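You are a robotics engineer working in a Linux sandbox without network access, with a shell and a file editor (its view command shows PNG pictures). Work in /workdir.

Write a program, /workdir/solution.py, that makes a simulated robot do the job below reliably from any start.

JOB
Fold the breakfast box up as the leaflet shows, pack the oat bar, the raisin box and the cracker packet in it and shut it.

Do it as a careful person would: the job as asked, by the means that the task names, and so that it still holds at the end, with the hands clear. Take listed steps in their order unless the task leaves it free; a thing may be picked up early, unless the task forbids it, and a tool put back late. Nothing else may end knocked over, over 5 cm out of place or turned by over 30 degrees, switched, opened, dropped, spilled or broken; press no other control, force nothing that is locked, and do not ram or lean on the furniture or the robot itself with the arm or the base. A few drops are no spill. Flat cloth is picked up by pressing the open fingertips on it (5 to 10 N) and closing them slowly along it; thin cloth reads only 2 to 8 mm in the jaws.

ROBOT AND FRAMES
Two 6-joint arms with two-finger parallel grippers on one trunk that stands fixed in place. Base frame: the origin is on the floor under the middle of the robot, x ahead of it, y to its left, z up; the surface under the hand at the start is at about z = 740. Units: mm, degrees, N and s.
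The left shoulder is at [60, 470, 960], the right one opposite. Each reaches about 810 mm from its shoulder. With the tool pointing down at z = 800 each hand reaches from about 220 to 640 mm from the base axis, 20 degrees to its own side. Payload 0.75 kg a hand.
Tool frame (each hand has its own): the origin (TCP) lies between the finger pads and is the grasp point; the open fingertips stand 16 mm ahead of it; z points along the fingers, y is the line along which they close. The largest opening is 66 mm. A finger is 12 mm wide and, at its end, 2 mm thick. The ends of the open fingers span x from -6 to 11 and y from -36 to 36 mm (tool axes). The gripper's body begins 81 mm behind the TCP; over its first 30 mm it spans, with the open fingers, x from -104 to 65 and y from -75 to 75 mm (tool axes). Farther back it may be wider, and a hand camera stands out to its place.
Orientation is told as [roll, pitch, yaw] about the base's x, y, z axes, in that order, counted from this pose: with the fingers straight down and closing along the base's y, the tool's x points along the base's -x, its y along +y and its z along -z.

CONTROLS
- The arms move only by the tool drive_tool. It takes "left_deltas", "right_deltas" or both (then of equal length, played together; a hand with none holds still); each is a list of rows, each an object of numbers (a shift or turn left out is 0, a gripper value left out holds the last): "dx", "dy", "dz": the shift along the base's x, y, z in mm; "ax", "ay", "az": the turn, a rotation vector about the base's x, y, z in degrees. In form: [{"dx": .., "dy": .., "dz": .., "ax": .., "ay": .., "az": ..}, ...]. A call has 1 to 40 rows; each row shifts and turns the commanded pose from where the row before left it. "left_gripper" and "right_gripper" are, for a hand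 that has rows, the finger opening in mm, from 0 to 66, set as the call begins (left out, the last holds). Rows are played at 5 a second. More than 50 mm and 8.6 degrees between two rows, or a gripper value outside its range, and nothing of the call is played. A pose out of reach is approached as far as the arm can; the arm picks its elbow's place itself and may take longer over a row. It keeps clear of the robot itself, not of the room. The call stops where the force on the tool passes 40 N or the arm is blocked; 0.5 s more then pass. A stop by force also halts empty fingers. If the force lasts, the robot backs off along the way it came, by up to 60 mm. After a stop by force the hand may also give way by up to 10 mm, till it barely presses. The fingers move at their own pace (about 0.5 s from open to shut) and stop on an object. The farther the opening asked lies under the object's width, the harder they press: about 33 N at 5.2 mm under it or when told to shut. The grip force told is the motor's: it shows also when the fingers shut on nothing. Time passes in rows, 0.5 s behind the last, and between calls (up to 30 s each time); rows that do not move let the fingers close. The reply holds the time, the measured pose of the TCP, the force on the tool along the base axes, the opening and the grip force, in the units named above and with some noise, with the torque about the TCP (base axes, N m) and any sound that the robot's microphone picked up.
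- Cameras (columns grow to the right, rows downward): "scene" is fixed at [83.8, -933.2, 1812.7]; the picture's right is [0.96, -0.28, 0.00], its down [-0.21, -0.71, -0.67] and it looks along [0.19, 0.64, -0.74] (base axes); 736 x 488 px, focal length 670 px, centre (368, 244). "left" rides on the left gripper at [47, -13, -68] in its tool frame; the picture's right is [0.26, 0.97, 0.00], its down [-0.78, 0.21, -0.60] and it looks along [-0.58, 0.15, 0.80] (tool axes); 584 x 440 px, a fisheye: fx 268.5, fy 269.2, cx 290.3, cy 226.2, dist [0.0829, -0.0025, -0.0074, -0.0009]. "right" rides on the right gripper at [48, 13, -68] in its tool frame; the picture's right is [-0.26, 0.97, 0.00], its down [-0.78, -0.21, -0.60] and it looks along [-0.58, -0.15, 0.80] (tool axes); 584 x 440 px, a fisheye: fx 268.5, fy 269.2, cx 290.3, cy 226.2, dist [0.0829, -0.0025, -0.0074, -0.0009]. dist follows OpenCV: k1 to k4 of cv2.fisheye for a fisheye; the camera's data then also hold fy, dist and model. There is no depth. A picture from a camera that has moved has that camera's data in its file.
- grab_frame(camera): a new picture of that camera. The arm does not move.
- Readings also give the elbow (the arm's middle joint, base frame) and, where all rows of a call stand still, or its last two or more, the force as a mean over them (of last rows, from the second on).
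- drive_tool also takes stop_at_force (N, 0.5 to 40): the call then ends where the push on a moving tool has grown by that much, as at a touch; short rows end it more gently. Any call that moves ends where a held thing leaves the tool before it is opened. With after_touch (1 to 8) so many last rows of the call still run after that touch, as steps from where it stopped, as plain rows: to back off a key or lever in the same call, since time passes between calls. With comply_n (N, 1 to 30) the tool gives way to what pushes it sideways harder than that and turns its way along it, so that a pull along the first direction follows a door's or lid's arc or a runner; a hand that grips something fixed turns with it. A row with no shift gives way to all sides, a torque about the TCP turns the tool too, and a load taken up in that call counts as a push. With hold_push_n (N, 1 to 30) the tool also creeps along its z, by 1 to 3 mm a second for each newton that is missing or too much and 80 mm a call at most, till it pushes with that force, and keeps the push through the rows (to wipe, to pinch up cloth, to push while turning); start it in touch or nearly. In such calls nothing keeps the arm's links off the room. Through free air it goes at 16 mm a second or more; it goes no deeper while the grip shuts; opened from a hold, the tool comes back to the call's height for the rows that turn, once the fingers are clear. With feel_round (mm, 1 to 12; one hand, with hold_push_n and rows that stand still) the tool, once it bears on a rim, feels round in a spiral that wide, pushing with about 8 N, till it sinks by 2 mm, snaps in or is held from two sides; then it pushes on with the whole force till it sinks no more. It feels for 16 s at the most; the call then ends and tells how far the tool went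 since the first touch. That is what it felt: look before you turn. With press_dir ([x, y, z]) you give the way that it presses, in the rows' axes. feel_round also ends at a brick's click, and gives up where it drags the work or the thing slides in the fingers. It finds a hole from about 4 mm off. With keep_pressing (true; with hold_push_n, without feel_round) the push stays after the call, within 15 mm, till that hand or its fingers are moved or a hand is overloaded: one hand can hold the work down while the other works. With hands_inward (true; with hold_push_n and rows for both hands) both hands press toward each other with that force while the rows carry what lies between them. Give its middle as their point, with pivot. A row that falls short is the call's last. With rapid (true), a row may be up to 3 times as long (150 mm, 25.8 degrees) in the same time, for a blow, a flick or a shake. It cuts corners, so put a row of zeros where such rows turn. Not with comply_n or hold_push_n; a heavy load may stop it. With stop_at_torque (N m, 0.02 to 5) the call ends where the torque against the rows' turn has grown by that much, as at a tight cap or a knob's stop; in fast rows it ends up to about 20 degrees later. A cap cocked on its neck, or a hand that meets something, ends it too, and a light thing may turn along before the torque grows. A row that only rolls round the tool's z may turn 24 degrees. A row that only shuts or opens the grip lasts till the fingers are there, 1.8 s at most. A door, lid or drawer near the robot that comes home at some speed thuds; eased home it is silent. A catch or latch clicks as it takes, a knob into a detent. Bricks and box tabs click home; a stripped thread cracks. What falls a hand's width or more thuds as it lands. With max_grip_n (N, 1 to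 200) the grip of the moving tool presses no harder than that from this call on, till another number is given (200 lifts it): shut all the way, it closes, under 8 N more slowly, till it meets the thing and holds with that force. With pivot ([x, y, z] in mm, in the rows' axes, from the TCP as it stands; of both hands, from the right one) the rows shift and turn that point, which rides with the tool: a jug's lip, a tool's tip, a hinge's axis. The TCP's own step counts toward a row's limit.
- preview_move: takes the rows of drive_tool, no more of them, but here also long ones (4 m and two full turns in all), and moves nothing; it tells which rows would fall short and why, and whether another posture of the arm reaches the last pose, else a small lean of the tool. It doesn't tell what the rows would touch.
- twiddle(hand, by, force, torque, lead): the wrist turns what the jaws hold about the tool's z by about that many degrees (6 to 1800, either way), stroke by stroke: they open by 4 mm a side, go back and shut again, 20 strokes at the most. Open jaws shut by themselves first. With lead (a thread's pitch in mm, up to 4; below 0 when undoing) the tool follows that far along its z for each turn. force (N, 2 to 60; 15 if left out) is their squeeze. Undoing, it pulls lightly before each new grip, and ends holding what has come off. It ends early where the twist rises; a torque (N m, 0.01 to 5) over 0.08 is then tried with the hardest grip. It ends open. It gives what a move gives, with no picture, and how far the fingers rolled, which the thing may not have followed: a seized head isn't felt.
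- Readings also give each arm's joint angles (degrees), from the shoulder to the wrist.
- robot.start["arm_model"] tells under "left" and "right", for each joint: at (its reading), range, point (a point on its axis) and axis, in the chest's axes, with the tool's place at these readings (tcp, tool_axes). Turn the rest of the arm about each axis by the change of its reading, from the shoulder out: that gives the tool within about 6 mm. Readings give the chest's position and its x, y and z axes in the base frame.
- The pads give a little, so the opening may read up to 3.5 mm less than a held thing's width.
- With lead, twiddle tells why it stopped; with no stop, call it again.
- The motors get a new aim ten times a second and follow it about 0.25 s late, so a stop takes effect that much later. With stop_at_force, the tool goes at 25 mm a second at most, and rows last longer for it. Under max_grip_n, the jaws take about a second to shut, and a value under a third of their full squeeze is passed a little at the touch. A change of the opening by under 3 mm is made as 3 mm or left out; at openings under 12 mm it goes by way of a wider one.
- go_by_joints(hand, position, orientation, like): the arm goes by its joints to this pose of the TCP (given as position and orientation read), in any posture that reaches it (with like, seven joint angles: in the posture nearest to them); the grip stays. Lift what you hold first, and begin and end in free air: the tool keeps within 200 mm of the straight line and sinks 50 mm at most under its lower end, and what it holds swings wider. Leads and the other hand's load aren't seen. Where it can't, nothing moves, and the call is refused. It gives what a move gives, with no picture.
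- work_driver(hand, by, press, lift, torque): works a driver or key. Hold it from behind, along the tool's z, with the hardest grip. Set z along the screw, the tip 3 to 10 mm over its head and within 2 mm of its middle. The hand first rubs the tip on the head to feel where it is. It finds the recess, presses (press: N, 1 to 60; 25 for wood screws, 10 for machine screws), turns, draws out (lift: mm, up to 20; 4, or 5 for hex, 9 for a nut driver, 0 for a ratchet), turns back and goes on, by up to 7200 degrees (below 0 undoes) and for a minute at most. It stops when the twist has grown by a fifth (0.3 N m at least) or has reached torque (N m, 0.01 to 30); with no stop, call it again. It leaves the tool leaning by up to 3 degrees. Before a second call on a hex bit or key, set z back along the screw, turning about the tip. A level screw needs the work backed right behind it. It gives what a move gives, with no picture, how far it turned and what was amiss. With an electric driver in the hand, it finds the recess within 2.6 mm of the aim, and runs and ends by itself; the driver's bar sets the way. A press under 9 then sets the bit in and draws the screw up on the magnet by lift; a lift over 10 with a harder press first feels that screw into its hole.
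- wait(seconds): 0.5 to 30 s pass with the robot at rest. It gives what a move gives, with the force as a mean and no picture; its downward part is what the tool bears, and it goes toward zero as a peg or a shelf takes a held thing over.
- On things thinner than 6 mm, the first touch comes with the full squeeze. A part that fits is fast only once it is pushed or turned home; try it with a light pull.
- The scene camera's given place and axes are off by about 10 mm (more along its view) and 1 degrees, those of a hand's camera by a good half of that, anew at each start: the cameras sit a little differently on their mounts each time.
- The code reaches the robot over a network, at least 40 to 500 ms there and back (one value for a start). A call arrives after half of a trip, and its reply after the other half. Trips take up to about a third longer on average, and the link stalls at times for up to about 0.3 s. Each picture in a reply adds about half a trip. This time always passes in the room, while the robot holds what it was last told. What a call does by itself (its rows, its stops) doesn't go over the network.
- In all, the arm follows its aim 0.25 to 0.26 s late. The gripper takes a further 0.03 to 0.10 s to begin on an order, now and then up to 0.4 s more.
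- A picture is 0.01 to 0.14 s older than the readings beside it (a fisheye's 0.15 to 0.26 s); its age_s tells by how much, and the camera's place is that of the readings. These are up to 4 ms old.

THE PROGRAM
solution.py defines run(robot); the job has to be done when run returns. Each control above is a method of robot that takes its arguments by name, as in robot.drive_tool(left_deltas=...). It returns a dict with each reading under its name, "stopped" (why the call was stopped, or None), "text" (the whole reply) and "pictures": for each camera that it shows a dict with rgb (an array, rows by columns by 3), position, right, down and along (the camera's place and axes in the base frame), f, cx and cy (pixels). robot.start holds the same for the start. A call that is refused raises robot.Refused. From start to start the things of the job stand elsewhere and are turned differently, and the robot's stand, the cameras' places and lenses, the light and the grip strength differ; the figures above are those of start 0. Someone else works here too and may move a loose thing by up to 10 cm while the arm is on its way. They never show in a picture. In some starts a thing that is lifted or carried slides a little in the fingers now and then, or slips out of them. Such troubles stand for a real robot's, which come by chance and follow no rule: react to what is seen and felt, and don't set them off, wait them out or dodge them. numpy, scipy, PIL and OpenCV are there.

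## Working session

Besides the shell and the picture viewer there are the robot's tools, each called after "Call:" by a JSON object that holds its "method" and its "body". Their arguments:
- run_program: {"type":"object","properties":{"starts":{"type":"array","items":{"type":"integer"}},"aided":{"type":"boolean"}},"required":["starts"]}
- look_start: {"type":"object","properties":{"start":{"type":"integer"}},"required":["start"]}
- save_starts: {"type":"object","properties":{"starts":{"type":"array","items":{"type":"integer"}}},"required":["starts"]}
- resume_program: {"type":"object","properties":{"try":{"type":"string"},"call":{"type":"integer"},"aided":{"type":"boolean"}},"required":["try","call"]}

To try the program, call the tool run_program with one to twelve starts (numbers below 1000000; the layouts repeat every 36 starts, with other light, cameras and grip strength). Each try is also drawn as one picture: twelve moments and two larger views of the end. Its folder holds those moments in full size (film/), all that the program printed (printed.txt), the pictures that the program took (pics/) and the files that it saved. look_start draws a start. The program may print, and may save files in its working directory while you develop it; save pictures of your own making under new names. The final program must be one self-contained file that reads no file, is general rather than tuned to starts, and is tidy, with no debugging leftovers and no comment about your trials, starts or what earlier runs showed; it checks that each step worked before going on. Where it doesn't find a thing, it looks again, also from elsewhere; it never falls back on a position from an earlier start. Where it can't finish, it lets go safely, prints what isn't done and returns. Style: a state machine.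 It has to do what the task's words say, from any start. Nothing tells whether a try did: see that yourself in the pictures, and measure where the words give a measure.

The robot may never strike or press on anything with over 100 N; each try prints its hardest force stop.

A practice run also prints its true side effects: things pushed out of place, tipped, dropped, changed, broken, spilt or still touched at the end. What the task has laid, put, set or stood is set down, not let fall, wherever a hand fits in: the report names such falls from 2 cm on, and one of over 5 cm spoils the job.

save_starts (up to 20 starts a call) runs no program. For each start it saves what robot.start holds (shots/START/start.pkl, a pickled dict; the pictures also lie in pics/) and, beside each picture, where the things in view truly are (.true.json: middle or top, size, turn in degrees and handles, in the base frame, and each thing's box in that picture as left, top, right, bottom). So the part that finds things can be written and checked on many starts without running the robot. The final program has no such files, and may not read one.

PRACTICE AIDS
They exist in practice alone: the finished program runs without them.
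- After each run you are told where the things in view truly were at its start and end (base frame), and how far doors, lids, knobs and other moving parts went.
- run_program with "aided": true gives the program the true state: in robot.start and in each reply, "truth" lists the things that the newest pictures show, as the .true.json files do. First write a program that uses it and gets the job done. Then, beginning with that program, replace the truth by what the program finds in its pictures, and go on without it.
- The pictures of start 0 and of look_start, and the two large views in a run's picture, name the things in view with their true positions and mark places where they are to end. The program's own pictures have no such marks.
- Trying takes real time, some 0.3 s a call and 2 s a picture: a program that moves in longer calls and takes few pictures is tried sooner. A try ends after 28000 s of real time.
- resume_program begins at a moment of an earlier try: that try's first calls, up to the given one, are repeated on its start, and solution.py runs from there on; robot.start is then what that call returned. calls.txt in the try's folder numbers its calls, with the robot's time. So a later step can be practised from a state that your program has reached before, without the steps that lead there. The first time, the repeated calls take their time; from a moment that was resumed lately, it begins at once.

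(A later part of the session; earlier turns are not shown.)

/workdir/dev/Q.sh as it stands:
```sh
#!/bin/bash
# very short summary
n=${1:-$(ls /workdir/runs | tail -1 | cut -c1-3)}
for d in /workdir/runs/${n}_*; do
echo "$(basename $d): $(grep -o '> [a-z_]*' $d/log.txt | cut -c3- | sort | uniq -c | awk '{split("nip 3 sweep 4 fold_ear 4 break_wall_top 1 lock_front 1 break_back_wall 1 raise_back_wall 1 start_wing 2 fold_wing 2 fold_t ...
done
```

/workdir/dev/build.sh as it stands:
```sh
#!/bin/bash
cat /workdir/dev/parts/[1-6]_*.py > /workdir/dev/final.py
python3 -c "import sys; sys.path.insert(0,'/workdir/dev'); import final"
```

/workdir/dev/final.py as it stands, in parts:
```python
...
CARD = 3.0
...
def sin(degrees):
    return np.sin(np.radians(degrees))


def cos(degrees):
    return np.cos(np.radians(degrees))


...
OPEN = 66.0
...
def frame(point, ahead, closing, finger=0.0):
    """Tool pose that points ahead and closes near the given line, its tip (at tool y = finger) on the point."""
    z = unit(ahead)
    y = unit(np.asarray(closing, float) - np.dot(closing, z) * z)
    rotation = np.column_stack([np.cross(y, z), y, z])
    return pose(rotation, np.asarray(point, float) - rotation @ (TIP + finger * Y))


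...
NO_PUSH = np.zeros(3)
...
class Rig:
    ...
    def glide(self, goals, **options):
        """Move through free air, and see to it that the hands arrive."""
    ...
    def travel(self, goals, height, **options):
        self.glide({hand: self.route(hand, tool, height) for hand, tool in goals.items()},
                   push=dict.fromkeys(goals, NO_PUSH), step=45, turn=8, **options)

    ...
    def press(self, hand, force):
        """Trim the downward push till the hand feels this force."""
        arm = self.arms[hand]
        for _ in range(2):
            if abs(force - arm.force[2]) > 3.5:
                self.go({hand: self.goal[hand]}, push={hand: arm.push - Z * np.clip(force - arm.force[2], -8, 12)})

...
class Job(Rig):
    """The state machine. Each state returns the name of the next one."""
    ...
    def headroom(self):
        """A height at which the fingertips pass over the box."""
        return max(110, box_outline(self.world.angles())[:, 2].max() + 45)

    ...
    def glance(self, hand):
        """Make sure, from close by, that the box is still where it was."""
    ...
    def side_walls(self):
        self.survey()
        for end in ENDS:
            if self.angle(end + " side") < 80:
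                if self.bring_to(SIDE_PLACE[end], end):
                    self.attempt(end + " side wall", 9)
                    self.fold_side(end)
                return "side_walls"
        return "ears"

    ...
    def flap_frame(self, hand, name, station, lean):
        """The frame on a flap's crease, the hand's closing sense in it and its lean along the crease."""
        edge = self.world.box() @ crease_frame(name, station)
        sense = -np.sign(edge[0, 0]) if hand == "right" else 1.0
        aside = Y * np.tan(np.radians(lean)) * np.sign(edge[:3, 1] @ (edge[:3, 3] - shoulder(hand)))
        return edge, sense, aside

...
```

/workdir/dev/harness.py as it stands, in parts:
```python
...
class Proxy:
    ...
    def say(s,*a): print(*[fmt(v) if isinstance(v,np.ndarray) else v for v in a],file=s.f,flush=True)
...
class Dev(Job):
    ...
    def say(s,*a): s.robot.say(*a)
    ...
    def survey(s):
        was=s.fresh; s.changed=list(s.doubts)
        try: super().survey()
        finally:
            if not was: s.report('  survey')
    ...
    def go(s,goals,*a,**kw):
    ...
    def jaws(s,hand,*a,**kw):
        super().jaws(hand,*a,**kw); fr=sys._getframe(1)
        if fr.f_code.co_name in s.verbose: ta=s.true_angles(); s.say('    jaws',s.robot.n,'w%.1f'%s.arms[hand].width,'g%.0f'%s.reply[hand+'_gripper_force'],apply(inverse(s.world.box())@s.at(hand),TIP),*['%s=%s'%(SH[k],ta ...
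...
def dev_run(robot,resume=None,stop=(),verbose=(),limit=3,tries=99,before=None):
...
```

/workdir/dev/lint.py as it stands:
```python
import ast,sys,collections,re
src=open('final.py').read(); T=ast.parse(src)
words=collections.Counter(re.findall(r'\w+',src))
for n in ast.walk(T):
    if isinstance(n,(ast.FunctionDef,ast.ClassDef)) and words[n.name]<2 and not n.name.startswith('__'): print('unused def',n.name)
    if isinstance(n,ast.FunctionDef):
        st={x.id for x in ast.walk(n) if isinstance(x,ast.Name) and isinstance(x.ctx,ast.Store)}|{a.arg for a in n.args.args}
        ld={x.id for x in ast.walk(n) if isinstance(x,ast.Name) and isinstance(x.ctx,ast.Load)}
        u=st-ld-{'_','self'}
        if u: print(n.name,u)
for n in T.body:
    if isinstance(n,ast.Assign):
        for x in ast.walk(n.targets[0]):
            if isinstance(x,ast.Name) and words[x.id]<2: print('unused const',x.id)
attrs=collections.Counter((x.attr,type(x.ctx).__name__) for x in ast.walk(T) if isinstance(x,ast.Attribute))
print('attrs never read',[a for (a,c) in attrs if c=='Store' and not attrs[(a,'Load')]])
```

```bash
cd /workdir; bash dev/Q.sh
```

```text
136_start36: drag_blank=1 move_box=6 move_packet=9 nip=5 nudge_packet=2  |  STOP 589 stopped in row 9 (left hand): the held thing left the tool;PRINT The box is folded, packed and shut.; | look  0.87 
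136_start39: drag_blank=2 let_go=1 move_box=7 move_packet=6 nip=6  |  STOP 172 stopped in row 1 (right hand): the force on the tool passe;PRINT The box is folded, packed and shut.; | look  0.76 
136_start50: drag_blank=2 move_box=7 move_packet=6  | PRINT The box is folded, packed and shut.; | look  0.86 
136_start55: drag_blank=1 move_box=6 move_packet=5 nip=5  | PRINT The box is folded, packed and shut.; | look  0.81 
136_start56: drag_blank=1 move_box=5 move_packet=7 nudge_packet=1  | PRINT The box is folded, packed and shut.; | look  0.88 
136_start57: drag_blank=4 let_go=2 move_box=8 move_packet=6 nip=4  | PRINT Setback at moving the packets aside: the cracker packet has been; STOP 169 stopped in row 6 (right hand): the force on the tool passe;PRINT The box is folded, packed and shut.; | look  0.86 
136_start58: drag_blank=3 move_box=9 move_packet=6 nip=5  | PRINT The box is folded, packed and shut.; | look  0.85 
136_start59: drag_blank=3 let_go=1 move_box=8 move_packet=7 nip=4 nudge_packet=1  | PRINT Setback at laying the blank out: the box has been moved;PRINT The box is folded, packed and shut.; | look  0.85 
136_start60: drag_blank=2 move_box=8 move_packet=7 nip=4 nudge_packet=1  | PRINT The box is folded, packed and shut.; | look  0.86 
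136_start61: drag_blank=1 let_go=1 move_box=7 move_packet=6 nip=5  |  STOP 150 stopped in row 6 (right hand): the force on the tool passe;PRINT The box is folded, packed and shut.; | look  0.85 
```

```bash
cd /workdir; for s in 39 57 61; do echo == $s; grep -n -B4 -A6 "STOP" runs/136_start$s/log.txt | cut -c1-130 | grep -v PRINT; done; tail -8 runs/136_start61/log.txt | cut -c1-150;  grep -n -B6 -A14 "STOP" runs/136_start36/log.txt | cut -c1-130
```

```text
== 39
46-  > nip right near side
47-SIDE_WALLS 147
48-  survey 150 t315 [407 -54 1.8] err [4.4 8.4 0.6]  0/0 ns 15/(16.5)
49-  > sweep near side
50:   STOP 172 stopped in row 1 (right hand): the force on the tool passed its limit at 40 N (the readings are from after the stop
52-  > let_go
53-SIDE_WALLS 176
54-  survey 179 t361 [430 -54 3.0] err [4.2 9.4 0.6]  0/0 ns 95/(93.2) nfe -42/-41.0 nbe -40/-41.0
55-  > move_box
56-SIDE_WALLS 188
== 57
43-  > move_box
44-SIDE_WALLS 157
45-  survey 160 t271 [378 -53 -0.3] err [-0.5 0.6 -0.2]  0/0
46-  > nip right far side
47:   STOP 169 stopped in row 6 (right hand): the force on the tool passed its limit at 40 N (the readings are from after the stop
49-  > let_go
50-SIDE_WALLS 173
51-  survey 176 t297 [353 -63 -2.8] err [-0.2 0.8 -0.1]  0/0 fs 13/(13.1)
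52-  > move_box
53-   PREVIEW left hand would fall short: row 9 (row 9: the arm would meet the robot's body; short by 15.0 mm and 2.0 degrees; no 
== 61
35-  > move_box
36-SIDE_WALLS 139
37-  survey 142 t244 [382 -49 0.4] err [1.6 5.9 0.4]  0/0
38-  > nip right far side
39:   STOP 150 stopped in row 6 (right hand): the force on the tool passed its limit at 40 N (the readings are from after the stop
41-  > let_go
42-SIDE_WALLS 154
43-  survey 159 t273 [365 -60 -1.6] err [2.2 5.4 0.5]  0/0 fs 8/(8.2)
44-  > move_box
45-SIDE_WALLS 168
  survey 628 t1144 [378 169 -0.2] err [-0.3 3.5 0.8]  0/0 lid -5/-1.7 nfe 86/89.6
SHUT 628
  > bring_lid_over
  > tuck_in
SHUT 653
  survey 657 t1195 [377 182 0.0] err [-0.2 8.1 1.0]  0/0 back 81/87.4 lid 95/92.9 tuck 91/86.8 nfe 86/89.6
PRINT The box is folded, packed and shut.
END 657 t 1195.9
139-PACK 576
140-  survey 579 t1111 [379 159 -3.7] err [-1.8 2.7 0.3]  0/0 lid -5/-1.4 nfe 86/(89.6) nw 101/97.1
141-  packets 581 rai [484 351 360]e[-1.4 4.5 0.9]
142-  > move_packet raisin box
143-  packets 584 rai [483 351 361]e[-1.6 4.3 1.6]
144-  lastlook raisin box 0.87 [-0.5 -0.2]
145:   STOP 589 stopped in row 9 (left hand): the held thing left the tool; the commanded pose is now the measured one
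146-  packets 595 rai [475 297 -9.0]e[3.5 11.8 24]
147-PACK 595
148-  survey 598 t1145 [380 159 -3.6] err [-1.5 2.6 0.4]  0/0 nfe 86/(89.6) nw 101/97.1
149-  packets 600 rai [471 288 -34]e[-1.2 3.0 -0.9]
150-  > move_packet raisin box
151-  > nudge_packet raisin box
152-PACK 606
153-  survey 609 t1168 [379 159 -3.7] err [-1.6 2.7 0.3]  0/0 nfe 86/89.6 nw 100/97.1
154-  packets 611 rai [499 294 330]e[-1.0 4.0 -0.2]
155-  > move_packet raisin box
156-  packets 614 rai [499 293 330]e[-1.4 3.4 -0.2]
157-  lastlook raisin box 0.87 [-0.1 0.3]
158-  packets 625 rai [419 181 266]e[-0.2 3.3 0.1]
159-PACK 625
```

View /workdir/runs/136_start61/film.png

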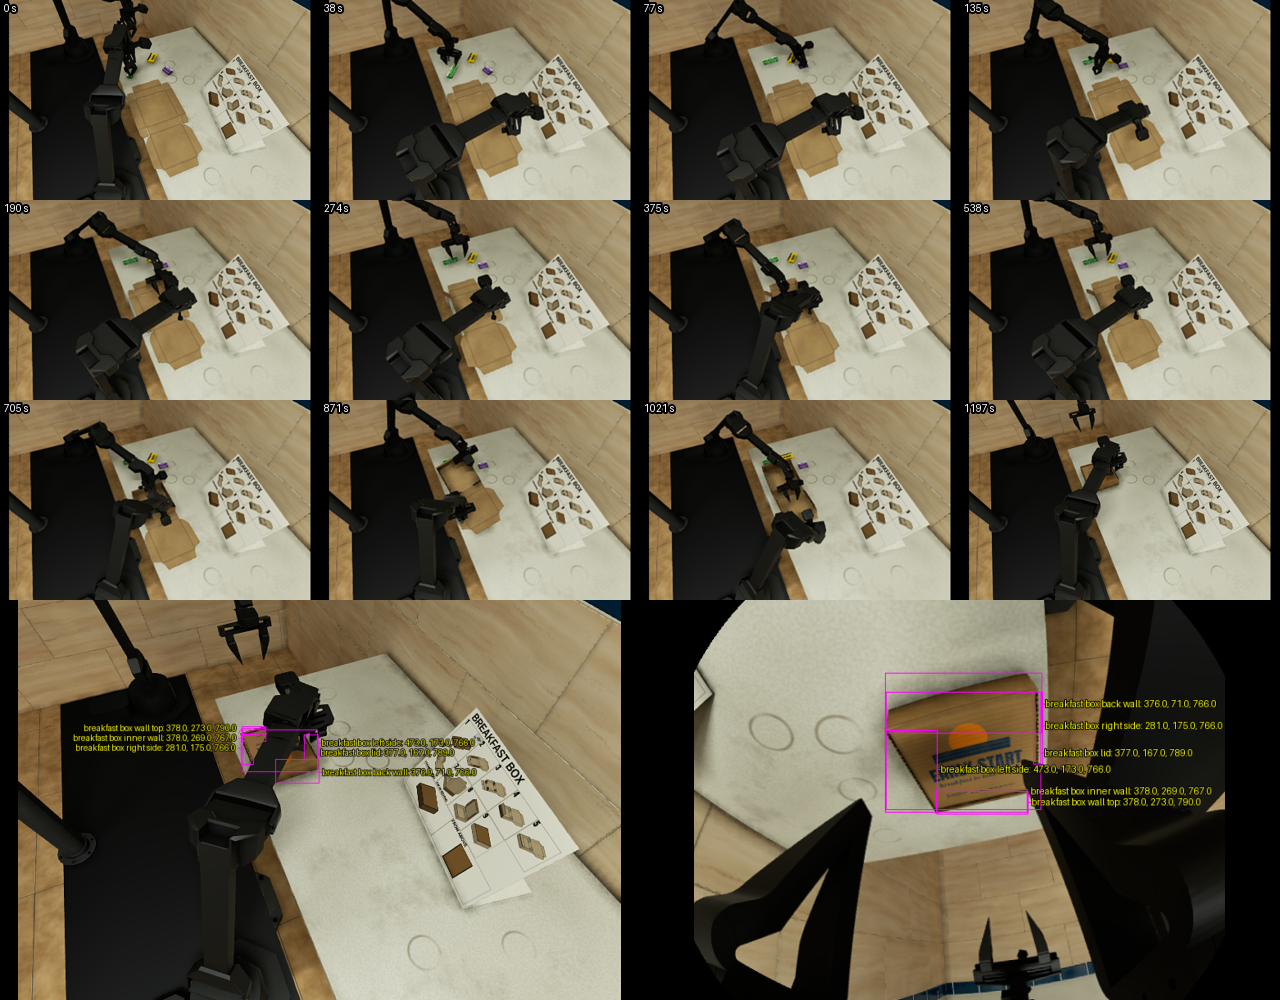

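```bash
cd /workdir; ls runs/136_start57/step_1* runs/136_start61/step_1*; cat > solution.py <<'F'
import sys; sys.path.insert(0,'/workdir/dev')
from harness import *
def nip(self, hand, name, station, length, inside=8, roll=36, lean=0):
        edge, sense, aside = self.flap_frame(hand, name, station, lean)
        width = min(OPEN, length + inside + 7)
        level = -np.degrees(2.6 / width)
        def tool(height, angle, opening):
            return edge @ frame((-inside, 0, height + 5 * sin(lean)), aside + (sin(angle), 0, -cos(angle)),
                                sense * np.array([cos(angle), 0, sin(angle)]), -sense * opening / 2)
        self.travel({hand: tool(28, level, width)}, self.headroom(), grip={hand: width})
        self.glance(hand)
        self.glide({hand: tool(10, level, width)}, step=8)
        self.go({hand: tool(CARD, level, width)}, push={hand: -8 * Z}, step=5)
        self.go({hand: [tool(CARD, level, width - 2), tool(CARD, level, width - 5)]},
                push={hand: -15 * Z}, grip={hand: width - 4})
        self.press(hand, 20)
        self.jaws(hand, length - 8, force=18)
        width = self.arms[hand].width
        self.say('push',self.arms[hand].push,self.arms[hand].force)
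        for a in np.linspace(level,roll,7)[1:]:
            self.go({hand: tool(CARD, a, width - 2*a/roll)}, turn=7.5)
        self.go({hand: [tool(12, roll, width), tool(45, roll - 10, width)]},
                grip={hand: self.arms[hand].width + 3}, push={hand: NO_PUSH}, step=25)
        self.survey(); raise KeyboardInterrupt
Job.nip=nip
def run(robot): dev_run(robot,resume='136_start57/step_157.pkl',stop=['ears'],verbose=['nip'],tries=99,limit=8)
F
```

```text
runs/136_start57/step_103.pkl
runs/136_start57/step_113.pkl
runs/136_start57/step_145.pkl
runs/136_start57/step_157.pkl
runs/136_start57/step_173.pkl
runs/136_start57/step_185.pkl
runs/136_start61/step_101.pkl
runs/136_start61/step_127.pkl
runs/136_start61/step_139.pkl
runs/136_start61/step_154.pkl
runs/136_start61/step_168.pkl
runs/136_start61/step_185.pkl
runs/136_start61/step_197.pkl
```

Call:
{"method": "resume_program", "body": {"try": "runs/136_start57", "call": 157, "aided": true}}

```text
start 57: the program ran to its end; ended at 297 s after 20 calls; force stops 0; side effects: none; picture: runs/137_start57/film.png
truly, at the start (base frame, mm): breakfast box middle [377.0, -63.0, 741.0], turned 141.0 degrees; oat bar middle [328.0, 354.0, 750.0], turned 93.0 degrees; breakfast box inside top [376.0, -65.0, 743.0], turned 141.0 degrees; raisin box middle [440.0, 307.0, 749.0], turned -67.0 degrees; cracker packet middle [285.0, 177.0, 750.0], turned -154.0 degrees; breakfast box right side middle [283.0, 13.0, 741.0], turned to 0.0 degrees (shut 90.0, open 0.0); breakfast box right back ear middle [204.0, -84.0, 741.0], turned to 0.0 degrees (shut 90.0, open 0.0); breakfast box right front ear middle [364.0, 112.0, 741.0], turned to -0.0 degrees (shut 90.0, open 0.0); breakfast box back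 wall middle [297.0, -161.0, 741.0], turned to -0.0 degrees (shut 90.0, open 0.0); breakfast box front wall middle [457.0, 34.0, 741.0], turned to -0.0 degrees (shut 90.0, open 0.0); breakfast box wall top middle [474.0, 55.0, 741.0], turned to -0.0 degrees (shut 90.0, open 0.0); breakfast box inner wall middle [491.0, 76.0, 741.0], turned to 0.0 degrees (shut 90.0, open 0.0); breakfast box left side middle [470.0, -140.0, 741.0], turned to 0.0 degrees (shut 90.0, open 0.0); breakfast box right lid wing middle [132.0, -186.0, 741.0], turned to 0.0 degrees (shut 90.0, open 0.0); breakfast box left back ear middle [390.0, -237.0, 741.0], turned to 0.0 degrees (shut 90.0, open 0.0); breakfast box lid middle [220.0, -254.0, 741.0], turned to -0.0 degrees (shut 90.0, open 0.0)
truly, at the end (base frame, mm): breakfast box middle [373.0, -57.0, 741.0], turned 179.0 degrees; oat bar middle [328.0, 354.0, 750.0], turned 93.0 degrees; breakfast box inside top [373.0, -59.0, 743.0], turned 179.0 degrees; raisin box middle [440.0, 307.0, 749.0], turned -67.0 degrees; cracker packet middle [543.0, 343.0, 750.0], turned 179.0 degrees; breakfast box inner wall middle [376.0, 123.0, 742.0], turned to 0.1 degrees (shut 90.0, open 0.0); breakfast box wall top middle [376.0, 96.0, 742.0], turned to -0.1 degrees (shut 90.0, open 0.0); breakfast box front wall middle [375.0, 69.0, 742.0], turned to 0.2 degrees (shut 90.0, open 0.0); breakfast box back wall middle [372.0, -183.0, 741.0], turned to -0.0 degrees (shut 90.0, open 0.0); breakfast box lid middle [370.0, -303.0, 741.0], turned to 0.0 degrees (shut 90.0, open 0.0); breakfast box right front ear middle [261.0, 68.0, 764.0], turned to -31.3 degrees (shut 90.0, open 0.0); breakfast box right back ear middle [259.0, -176.0, 764.0],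 turned to -31.3 degrees (shut 90.0, open 0.0); breakfast box left lid wing middle [481.0, -308.0, 742.0], turned to 0.3 degrees (shut 90.0, open 0.0); breakfast box left back ear middle [492.0, -184.0, 742.0], turned to 0.2 degrees (shut 90.0, open 0.0); breakfast box left front ear middle [496.0, 69.0, 742.0], turned to 0.2 degrees (shut 90.0, open 0.0); breakfast box right lid wing middle [259.0, -305.0, 742.0], turned to 0.2 degrees (shut 90.0, open 0.0)
truly, parts that move: breakfast box right side turns from 90 (shut) to 0 (open) degrees: 0 at the start, 0 to 150.5 on the way, 83.7 at the end; breakfast box right back ear turns from 90 (shut) to 0 (open) degrees: 0 at the start, -38.8 to 0.1 on the way, -31.3 at the end; breakfast box right front ear turns from 90 (shut) to 0 (open) degrees: -0 at the start, -38.9 to -0 on the way, -31.3 at the end; breakfast box back wall turns from 90 (shut) to 0 (open) degrees: -0 at the start, -0.1 to 0.2 on the way, -0 at the end; breakfast box front wall turns from 90 (shut) to 0 (open) degrees: -0 at the start, -0.1 to 0.4 on the way, 0.2 at the end; breakfast box wall top turns from 90 (shut) to 0 (open) degrees: -0 at the start, -0.2 to -0 on the way, -0.1 at the end; breakfast box inner wall turns from 90 (shut) to 0 (open) degrees: 0 at the start, 0 to 0.2 on the way, 0.1 at the end; breakfast box left side turns from 90 (shut) to 0 (open) degrees: 0 at the start, 0 to 7.5 on the way, 0.6 at the end
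```

```bash
cd /workdir; cat runs/137_start57/log.txt | cut -c1-150
```

```text
SIDE_WALLS 157
  survey 160 t271 [378 -53 -0.3] err [-0.6 0.8 -0.1]  0/0
  > nip right far side
    nip:7 161 r [121 -77 29] e [1.2 0.5 2.5] F [1, 1, 3] w63 fs=0.3 379.0 -53.0
    nip:9 163 r [120 -78 8.8] e [-0.6 0.0 0.1] F [-3, -2, 3] w63 fs=0.3 379.0 -53.0
    nip:10 164 r [119 -79 0.7] e [-1.4 -0.8 -1.0] F [-4, -4, 13] w62 fs=0.3 379.0 -53.0
    nip:11 165 r [118 -79 0.7] e [0.4 -0.7 -1.1] F [13, 9, 9] w59 fs=0.3 380.0 -53.0
    nip:13 166 r [118 -79 0.7] e [0.0 -1.1 -1.0] F [6, 4, 18] w59 fs=0.3 380.0 -53.0
    jaws 167 w57.1 g17 [117 -79 0.7] fs=0.3
push [-0.0 -0.0 -26] [8.0 5.0 18.3]
    nip:18 168 r [117 -79 3.6] e [0.3 -1.4 -1.4] F [11, 8, 18] w57 fs=7.5 380.0 -53.0
    nip:18 169 r [112 -80 5.6] e [-4.2 -2.2 -2.5] F [3, 3, 18] w41 fs=0.6 378.0 -54.0
    nip:18 170 r [111 -80 7.5] e [-3.6 -2.4 -3.5] F [6, 6, 19] w41 fs=0.6 378.0 -54.0
    nip:18 171 r [110 -80 10.1] e [-3.5 -2.2 -3.7] F [6, 6, 18] w40 fs=0.6 378.0 -54.0
    nip:18 172 r [109 -80 12.4] e [-3.1 -2.3 -4.2] F [6, 6, 17] w40 fs=0.6 378.0 -54.0
    nip:18 173 r [108 -80 14.3] e [-2.5 -2.4 -4.6] F [6, 7, 17] w40 fs=0.6 378.0 -54.0
    nip:19 174 r [115 -78 55] e [0.5 0.3 -2.4] F [0, 0, -6] w43 fs=0.6 373.0 -57.0
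  survey 177 t296 [373 -56 -1.0] err [-0.5 1.0 -0.2]  0/0
END 177 t 296.4
```

```bash
cd /workdir; sed -i 's/for a in np.linspace(level,roll,7)\[1:\]:/for a in (30,36):/' solution.py
```

```text
(no output)
```

Call:
{"method": "resume_program", "body": {"try": "runs/136_start57", "call": 157, "aided": true}}

```text
start 57: the program ran to its end; ended at 294 s after 16 calls; force stops 0; side effects: none; picture: runs/138_start57/film.png
truly, at the start (base frame, mm): breakfast box middle [377.0, -63.0, 741.0], turned 141.0 degrees; oat bar middle [328.0, 354.0, 750.0], turned 93.0 degrees; breakfast box inside top [376.0, -65.0, 743.0], turned 141.0 degrees; raisin box middle [440.0, 307.0, 749.0], turned -67.0 degrees; cracker packet middle [285.0, 177.0, 750.0], turned -154.0 degrees; breakfast box right side middle [283.0, 13.0, 741.0], turned to 0.0 degrees (shut 90.0, open 0.0); breakfast box right back ear middle [204.0, -84.0, 741.0], turned to 0.0 degrees (shut 90.0, open 0.0); breakfast box right front ear middle [364.0, 112.0, 741.0], turned to -0.0 degrees (shut 90.0, open 0.0); breakfast box back wall middle [297.0, -161.0, 741.0], turned to -0.0 degrees (shut 90.0, open 0.0); breakfast box front wall middle [457.0, 34.0, 741.0], turned to -0.0 degrees (shut 90.0, open 0.0); breakfast box wall top middle [474.0, 55.0, 741.0], turned to -0.0 degrees (shut 90.0, open 0.0); breakfast box inner wall middle [491.0, 76.0, 741.0], turned to 0.0 degrees (shut 90.0, open 0.0); breakfast box left side middle [470.0, -140.0, 741.0], turned to 0.0 degrees (shut 90.0, open 0.0); breakfast box right lid wing middle [132.0, -186.0, 741.0], turned to 0.0 degrees (shut 90.0, open 0.0); breakfast box left back ear middle [390.0, -237.0, 741.0], turned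 to 0.0 degrees (shut 90.0, open 0.0); breakfast box lid middle [220.0, -254.0, 741.0], turned to -0.0 degrees (shut 90.0, open 0.0)
truly, at the end (base frame, mm): breakfast box middle [375.0, -57.0, 742.0], turned 179.0 degrees; oat bar middle [328.0, 354.0, 750.0], turned 93.0 degrees; breakfast box inside top [375.0, -58.0, 743.0], turned 179.0 degrees; raisin box middle [440.0, 307.0, 749.0], turned -67.0 degrees; cracker packet middle [543.0, 343.0, 750.0], turned 179.0 degrees; breakfast box inner wall middle [378.0, 123.0, 742.0], turned to 0.1 degrees (shut 90.0, open 0.0); breakfast box wall top middle [377.0, 96.0, 742.0], turned to -0.1 degrees (shut 90.0, open 0.0); breakfast box back wall middle [373.0, -183.0, 741.0], turned to -0.0 degrees (shut 90.0, open 0.0); breakfast box lid middle [372.0, -303.0, 741.0], turned to 0.0 degrees (shut 90.0, open 0.0); breakfast box front wall middle [377.0, 69.0, 742.0], turned to 0.1 degrees (shut 90.0, open 0.0); breakfast box right front ear middle [263.0, 68.0, 764.0], turned to -31.3 degrees (shut 90.0, open 0.0); breakfast box right back ear middle [260.0, -176.0, 764.0], turned to -31.4 degrees (shut 90.0, open 0.0); breakfast box left lid wing middle [482.0, -308.0, 742.0], turned to 0.3 degrees (shut 90.0, open 0.0); breakfast box left back ear middle [494.0, -184.0, 743.0], turned to 0.2 degrees (shut 90.0, open 0.0); breakfast box left front ear middle [498.0, 69.0, 743.0], turned to 0.2 degrees (shut 90.0, open 0.0); breakfast box right lid wing middle [261.0, -305.0, 742.0], turned to 0.2 degrees (shut 90.0, open 0.0)
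truly, parts that move: breakfast box right side turns from 90 (shut) to 0 (open) degrees: 0 at the start, 0 to 84.1 on the way, 83.8 at the end; breakfast box right back ear turns from 90 (shut) to 0 (open) degrees: 0 at the start, -31.4 to 0 on the way, -31.4 at the end; breakfast box right front ear turns from 90 (shut) to 0 (open) degrees: -0 at the start, -31.3 to -0 on the way, -31.3 at the end; breakfast box back wall turns from 90 (shut) to 0 (open) degrees: -0 at the start, -0 to 0.2 on the way, -0 at the end; breakfast box front wall turns from 90 (shut) to 0 (open) degrees: -0 at the start, -0 to 0.1 on the way, 0.1 at the end; breakfast box wall top turns from 90 (shut) to 0 (open) degrees: -0 at the start, -0.1 to -0 on the way, -0.1 at the end; breakfast box inner wall turns from 90 (shut) to 0 (open) degrees: 0 at the start, 0 to 0.1 on the way, 0.1 at the end; breakfast box left side turns from 90 (shut) to 0 (open) degrees: 0 at the start, 0 to 4.5 on the way, 4.5 at the end
```

```bash
cd /workdir; cat runs/138_start57/log.txt | cut -c1-150
```

```text
SIDE_WALLS 157
  survey 160 t271 [378 -52 -0.3] err [-0.5 0.8 -0.1]  0/0
  > nip right far side
    nip:7 161 r [122 -76 30] e [1.3 1.5 3.2] F [3, 2, 3] w63 fs=0.3 379.0 -53.0
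    nip:9 163 r [121 -77 10.3] e [1.2 1.5 1.6] F [3, 1, 4] w63 fs=0.3 379.0 -53.0
    nip:10 164 r [118 -79 0.6] e [-2.0 -0.9 -1.1] F [3, 2, 14] w63 fs=0.3 379.0 -53.0
    nip:11 165 r [117 -79 0.8] e [-0.8 -0.8 -0.9] F [12, 10, 9] w59 fs=0.3 380.0 -53.0
    nip:13 166 r [117 -79 0.7] e [-0.9 -0.9 -1.0] F [11, 9, 18] w58 fs=0.3 380.0 -53.0
    jaws 167 w57.6 g16 [116 -79 0.7] fs=0.3
push [-0.0 -0.0 -26] [5.2 4.0 18.1]
    nip:18 168 r [108 -80 12.7] e [-4.6 -2.2 -4.1] F [5, 8, 17] w42 fs=4.5 379.0 -54.0
    nip:18 169 r [106 -80 14.7] e [-4.2 -2.2 -4.4] F [3, 5, 17] w41 fs=4.5 379.0 -54.0
    nip:19 170 r [114 -78 55] e [-0.3 -0.3 -2.9] F [-1, 0, -5] w44 fs=4.5 375.0 -57.0
  survey 173 t293 [375 -56 -1.0] err [-0.4 1.0 -0.1]  0/0 fs 4/(4.5)
END 173 t 293.0
```

```bash
cd /workdir; python3 - <<'P'
import re,glob
from collections import Counter
for f in sorted(glob.glob('runs/11[5-9]_*/log.txt')+glob.glob('runs/127_*/log.txt')+glob.glob('runs/131*/log.txt')+glob.glob('runs/136*/log.txt')):
    L=[l.strip() for l in open(f)]
    c=Counter(l[2:] for l in L if l.startswith('>'))
    if not any('END' in l for l in L): continue
    if c['nip right near side']+c['nip right far side']==0: continue
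    print(f.split('/')[1], 'near',c['nip right near side'],c['sweep near side'],'far',c['nip right far side'],c['sweep far side'],'inner',c['nip left inner'],'top',c['break_wall_top'],'lock',c['lock_front'],'ears',sum(v for k,v in c.items() if 'fold_ear' in k),'back',c['break_back_wall'],c['raise_back_wall'],'wing',c['start_wing near']+c['start_wing far'],c['fold_wing near']+c['fold_wing far'],'tuck',c['fold_tuck'],'shut',c['bring_lid_over'],c['tuck_in'])
P
```

```text
117_start23 near 3 0 far 0 0 inner 0 top 0 lock 0 ears 0 back 0 0 wing 0 0 tuck 0 shut 0 0
117_start24 near 3 1 far 2 1 inner 1 top 1 lock 1 ears 4 back 1 1 wing 2 2 tuck 1 shut 0 0
117_start25 near 2 1 far 2 1 inner 1 top 1 lock 1 ears 4 back 1 1 wing 2 2 tuck 1 shut 0 0
127_start23 near 2 1 far 2 1 inner 1 top 1 lock 1 ears 4 back 1 1 wing 2 2 tuck 1 shut 1 1
127_start37 near 2 1 far 1 1 inner 1 top 1 lock 1 ears 4 back 1 1 wing 2 2 tuck 1 shut 1 1
127_start38 near 1 1 far 1 1 inner 1 top 1 lock 2 ears 4 back 1 1 wing 2 2 tuck 1 shut 1 1
127_start41 near 2 1 far 3 1 inner 1 top 1 lock 1 ears 4 back 1 1 wing 2 2 tuck 1 shut 1 1
127_start43 near 1 1 far 2 1 inner 1 top 1 lock 1 ears 4 back 1 1 wing 2 2 tuck 1 shut 1 1
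127_start45 near 2 1 far 1 1 inner 1 top 1 lock 1 ears 4 back 1 1 wing 2 2 tuck 1 shut 1 1
127_start47 near 1 1 far 2 1 inner 1 top 1 lock 1 ears 4 back 1 1 wing 2 2 tuck 1 shut 1 1
131_start40 near 2 1 far 1 1 inner 1 top 1 lock 1 ears 4 back 1 1 wing 2 2 tuck 1 shut 1 1
131_start42 near 1 1 far 1 1 inner 1 top 1 lock 1 ears 4 back 1 1 wing 2 2 tuck 1 shut 1 1
131_start44 near 2 1 far 2 1 inner 1 top 1 lock 1 ears 4 back 1 1 wing 2 2 tuck 1 shut 1 1
131_start46 near 1 1 far 1 1 inner 1 top 1 lock 1 ears 4 back 1 1 wing 2 2 tuck 1 shut 1 1
131_start48 near 2 1 far 1 1 inner 1 top 1 lock 1 ears 4 back 1 1 wing 2 2 tuck 1 shut 1 1
131_start49 near 2 1 far 2 1 inner 1 top 1 lock 1 ears 4 back 1 1 wing 2 2 tuck 1 shut 1 1
131_start51 near 2 1 far 1 1 inner 1 top 1 lock 1 ears 4 back 1 1 wing 2 2 tuck 1 shut 1 1
131_start52 near 1 1 far 1 1 inner 1 top 1 lock 1 ears 4 back 1 1 wing 2 2 tuck 1 shut 1 1
131_start53 near 1 1 far 1 1 inner 1 top 1 lock 1 ears 4 back 1 1 wing 2 2 tuck 1 shut 1 1
131_start54 near 2 1 far 2 1 inner 1 top 1 lock 1 ears 4 back 1 1 wing 2 2 tuck 1 shut 1 1
136_start36 near 2 1 far 2 1 inner 1 top 1 lock 1 ears 4 back 1 1 wing 2 2 tuck 1 shut 1 1
136_start39 near 3 1 far 2 1 inner 1 top 1 lock 1 ears 4 back 1 1 wing 2 2 tuck 1 shut 1 1
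136_start50 near 1 1 far 1 1 inner 1 top 1 lock 1 ears 4 back 1 1 wing 2 2 tuck 1 shut 1 1
136_start55 near 2 1 far 2 1 inner 1 top 1 lock 1 ears 4 back 1 1 wing 2 2 tuck 1 shut 1 1
136_start56 near 1 1 far 1 1 inner 1 top 1 lock 1 ears 4 back 1 1 wing 2 2 tuck 1 shut 1 1
136_start57 near 2 1 far 1 1 inner 1 top 1 lock 1 ears 4 back 1 1 wing 2 2 tuck 1 shut 1 1
136_start58 near 2 1 far 2 1 inner 1 top 1 lock 1 ears 4 back 1 1 wing 2 2 tuck 1 shut 1 1
136_start59 near 1 1 far 2 1 inner 1 top 1 lock 1 ears 4 back 1 1 wing 2 2 tuck 1 shut 1 1
136_start60 near 1 1 far 2 1 inner 1 top 1 lock 1 ears 4 back 1 1 wing 2 2 tuck 1 shut 1 1
136_start61 near 2 1 far 2 1 inner 1 top 1 lock 1 ears 4 back 1 1 wing 2 2 tuck 1 shut 1 1
```

```bash
cd /workdir; sed -i 's/self.attempt(end + " side wall", 9)/self.attempt(end + " side wall", 12)/' dev/parts/6_job.py; bash dev/build.sh; (cd dev && python3 lint.py); awk 'length>120' dev/final.py | wc -l; grep -n "truth\|open(\|pickle\|import " dev/final.py; cp dev/final.py solution.py; cp dev/final.py dev/final_v2.py; sed -n 1,40p solution.py
```

```text
attrs never read []
0
8:import re
9:from collections import Counter, namedtuple
11:import cv2
12:import numpy as np
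13:from scipy.spatial.transform import Rotation
"""Folds the breakfast box as its leaflet shows, packs the three packets and shuts the lid.

The hand cameras fit a model of the box to their pictures. One estimate holds the box's place, its
crease angles and the errors of both arms. The job is a state machine: each state looks at the
estimate, acts if its step is not yet done, and has the result measured before it hands on.
Units are mm, degrees and N.
"""
import re
from collections import Counter, namedtuple

import cv2
import numpy as np
from scipy.spatial.transform import Rotation

TABLE = 740.0
CARD = 3.0
X, Y, Z = np.eye(3)
HANDS = ("left", "right")
OTHER = {"left": "right", "right": "left"}


class Setback(Exception):
    """A move did not go as planned: the hands withdraw and the state begins again."""


class GiveUp(Exception):
    """A step has failed too often."""


# ---------------------------------------------------------------- geometry

def sin(degrees):
    return np.sin(np.radians(degrees))


def cos(degrees):
    return np.cos(np.radians(degrees))


def bearing(vector):
```

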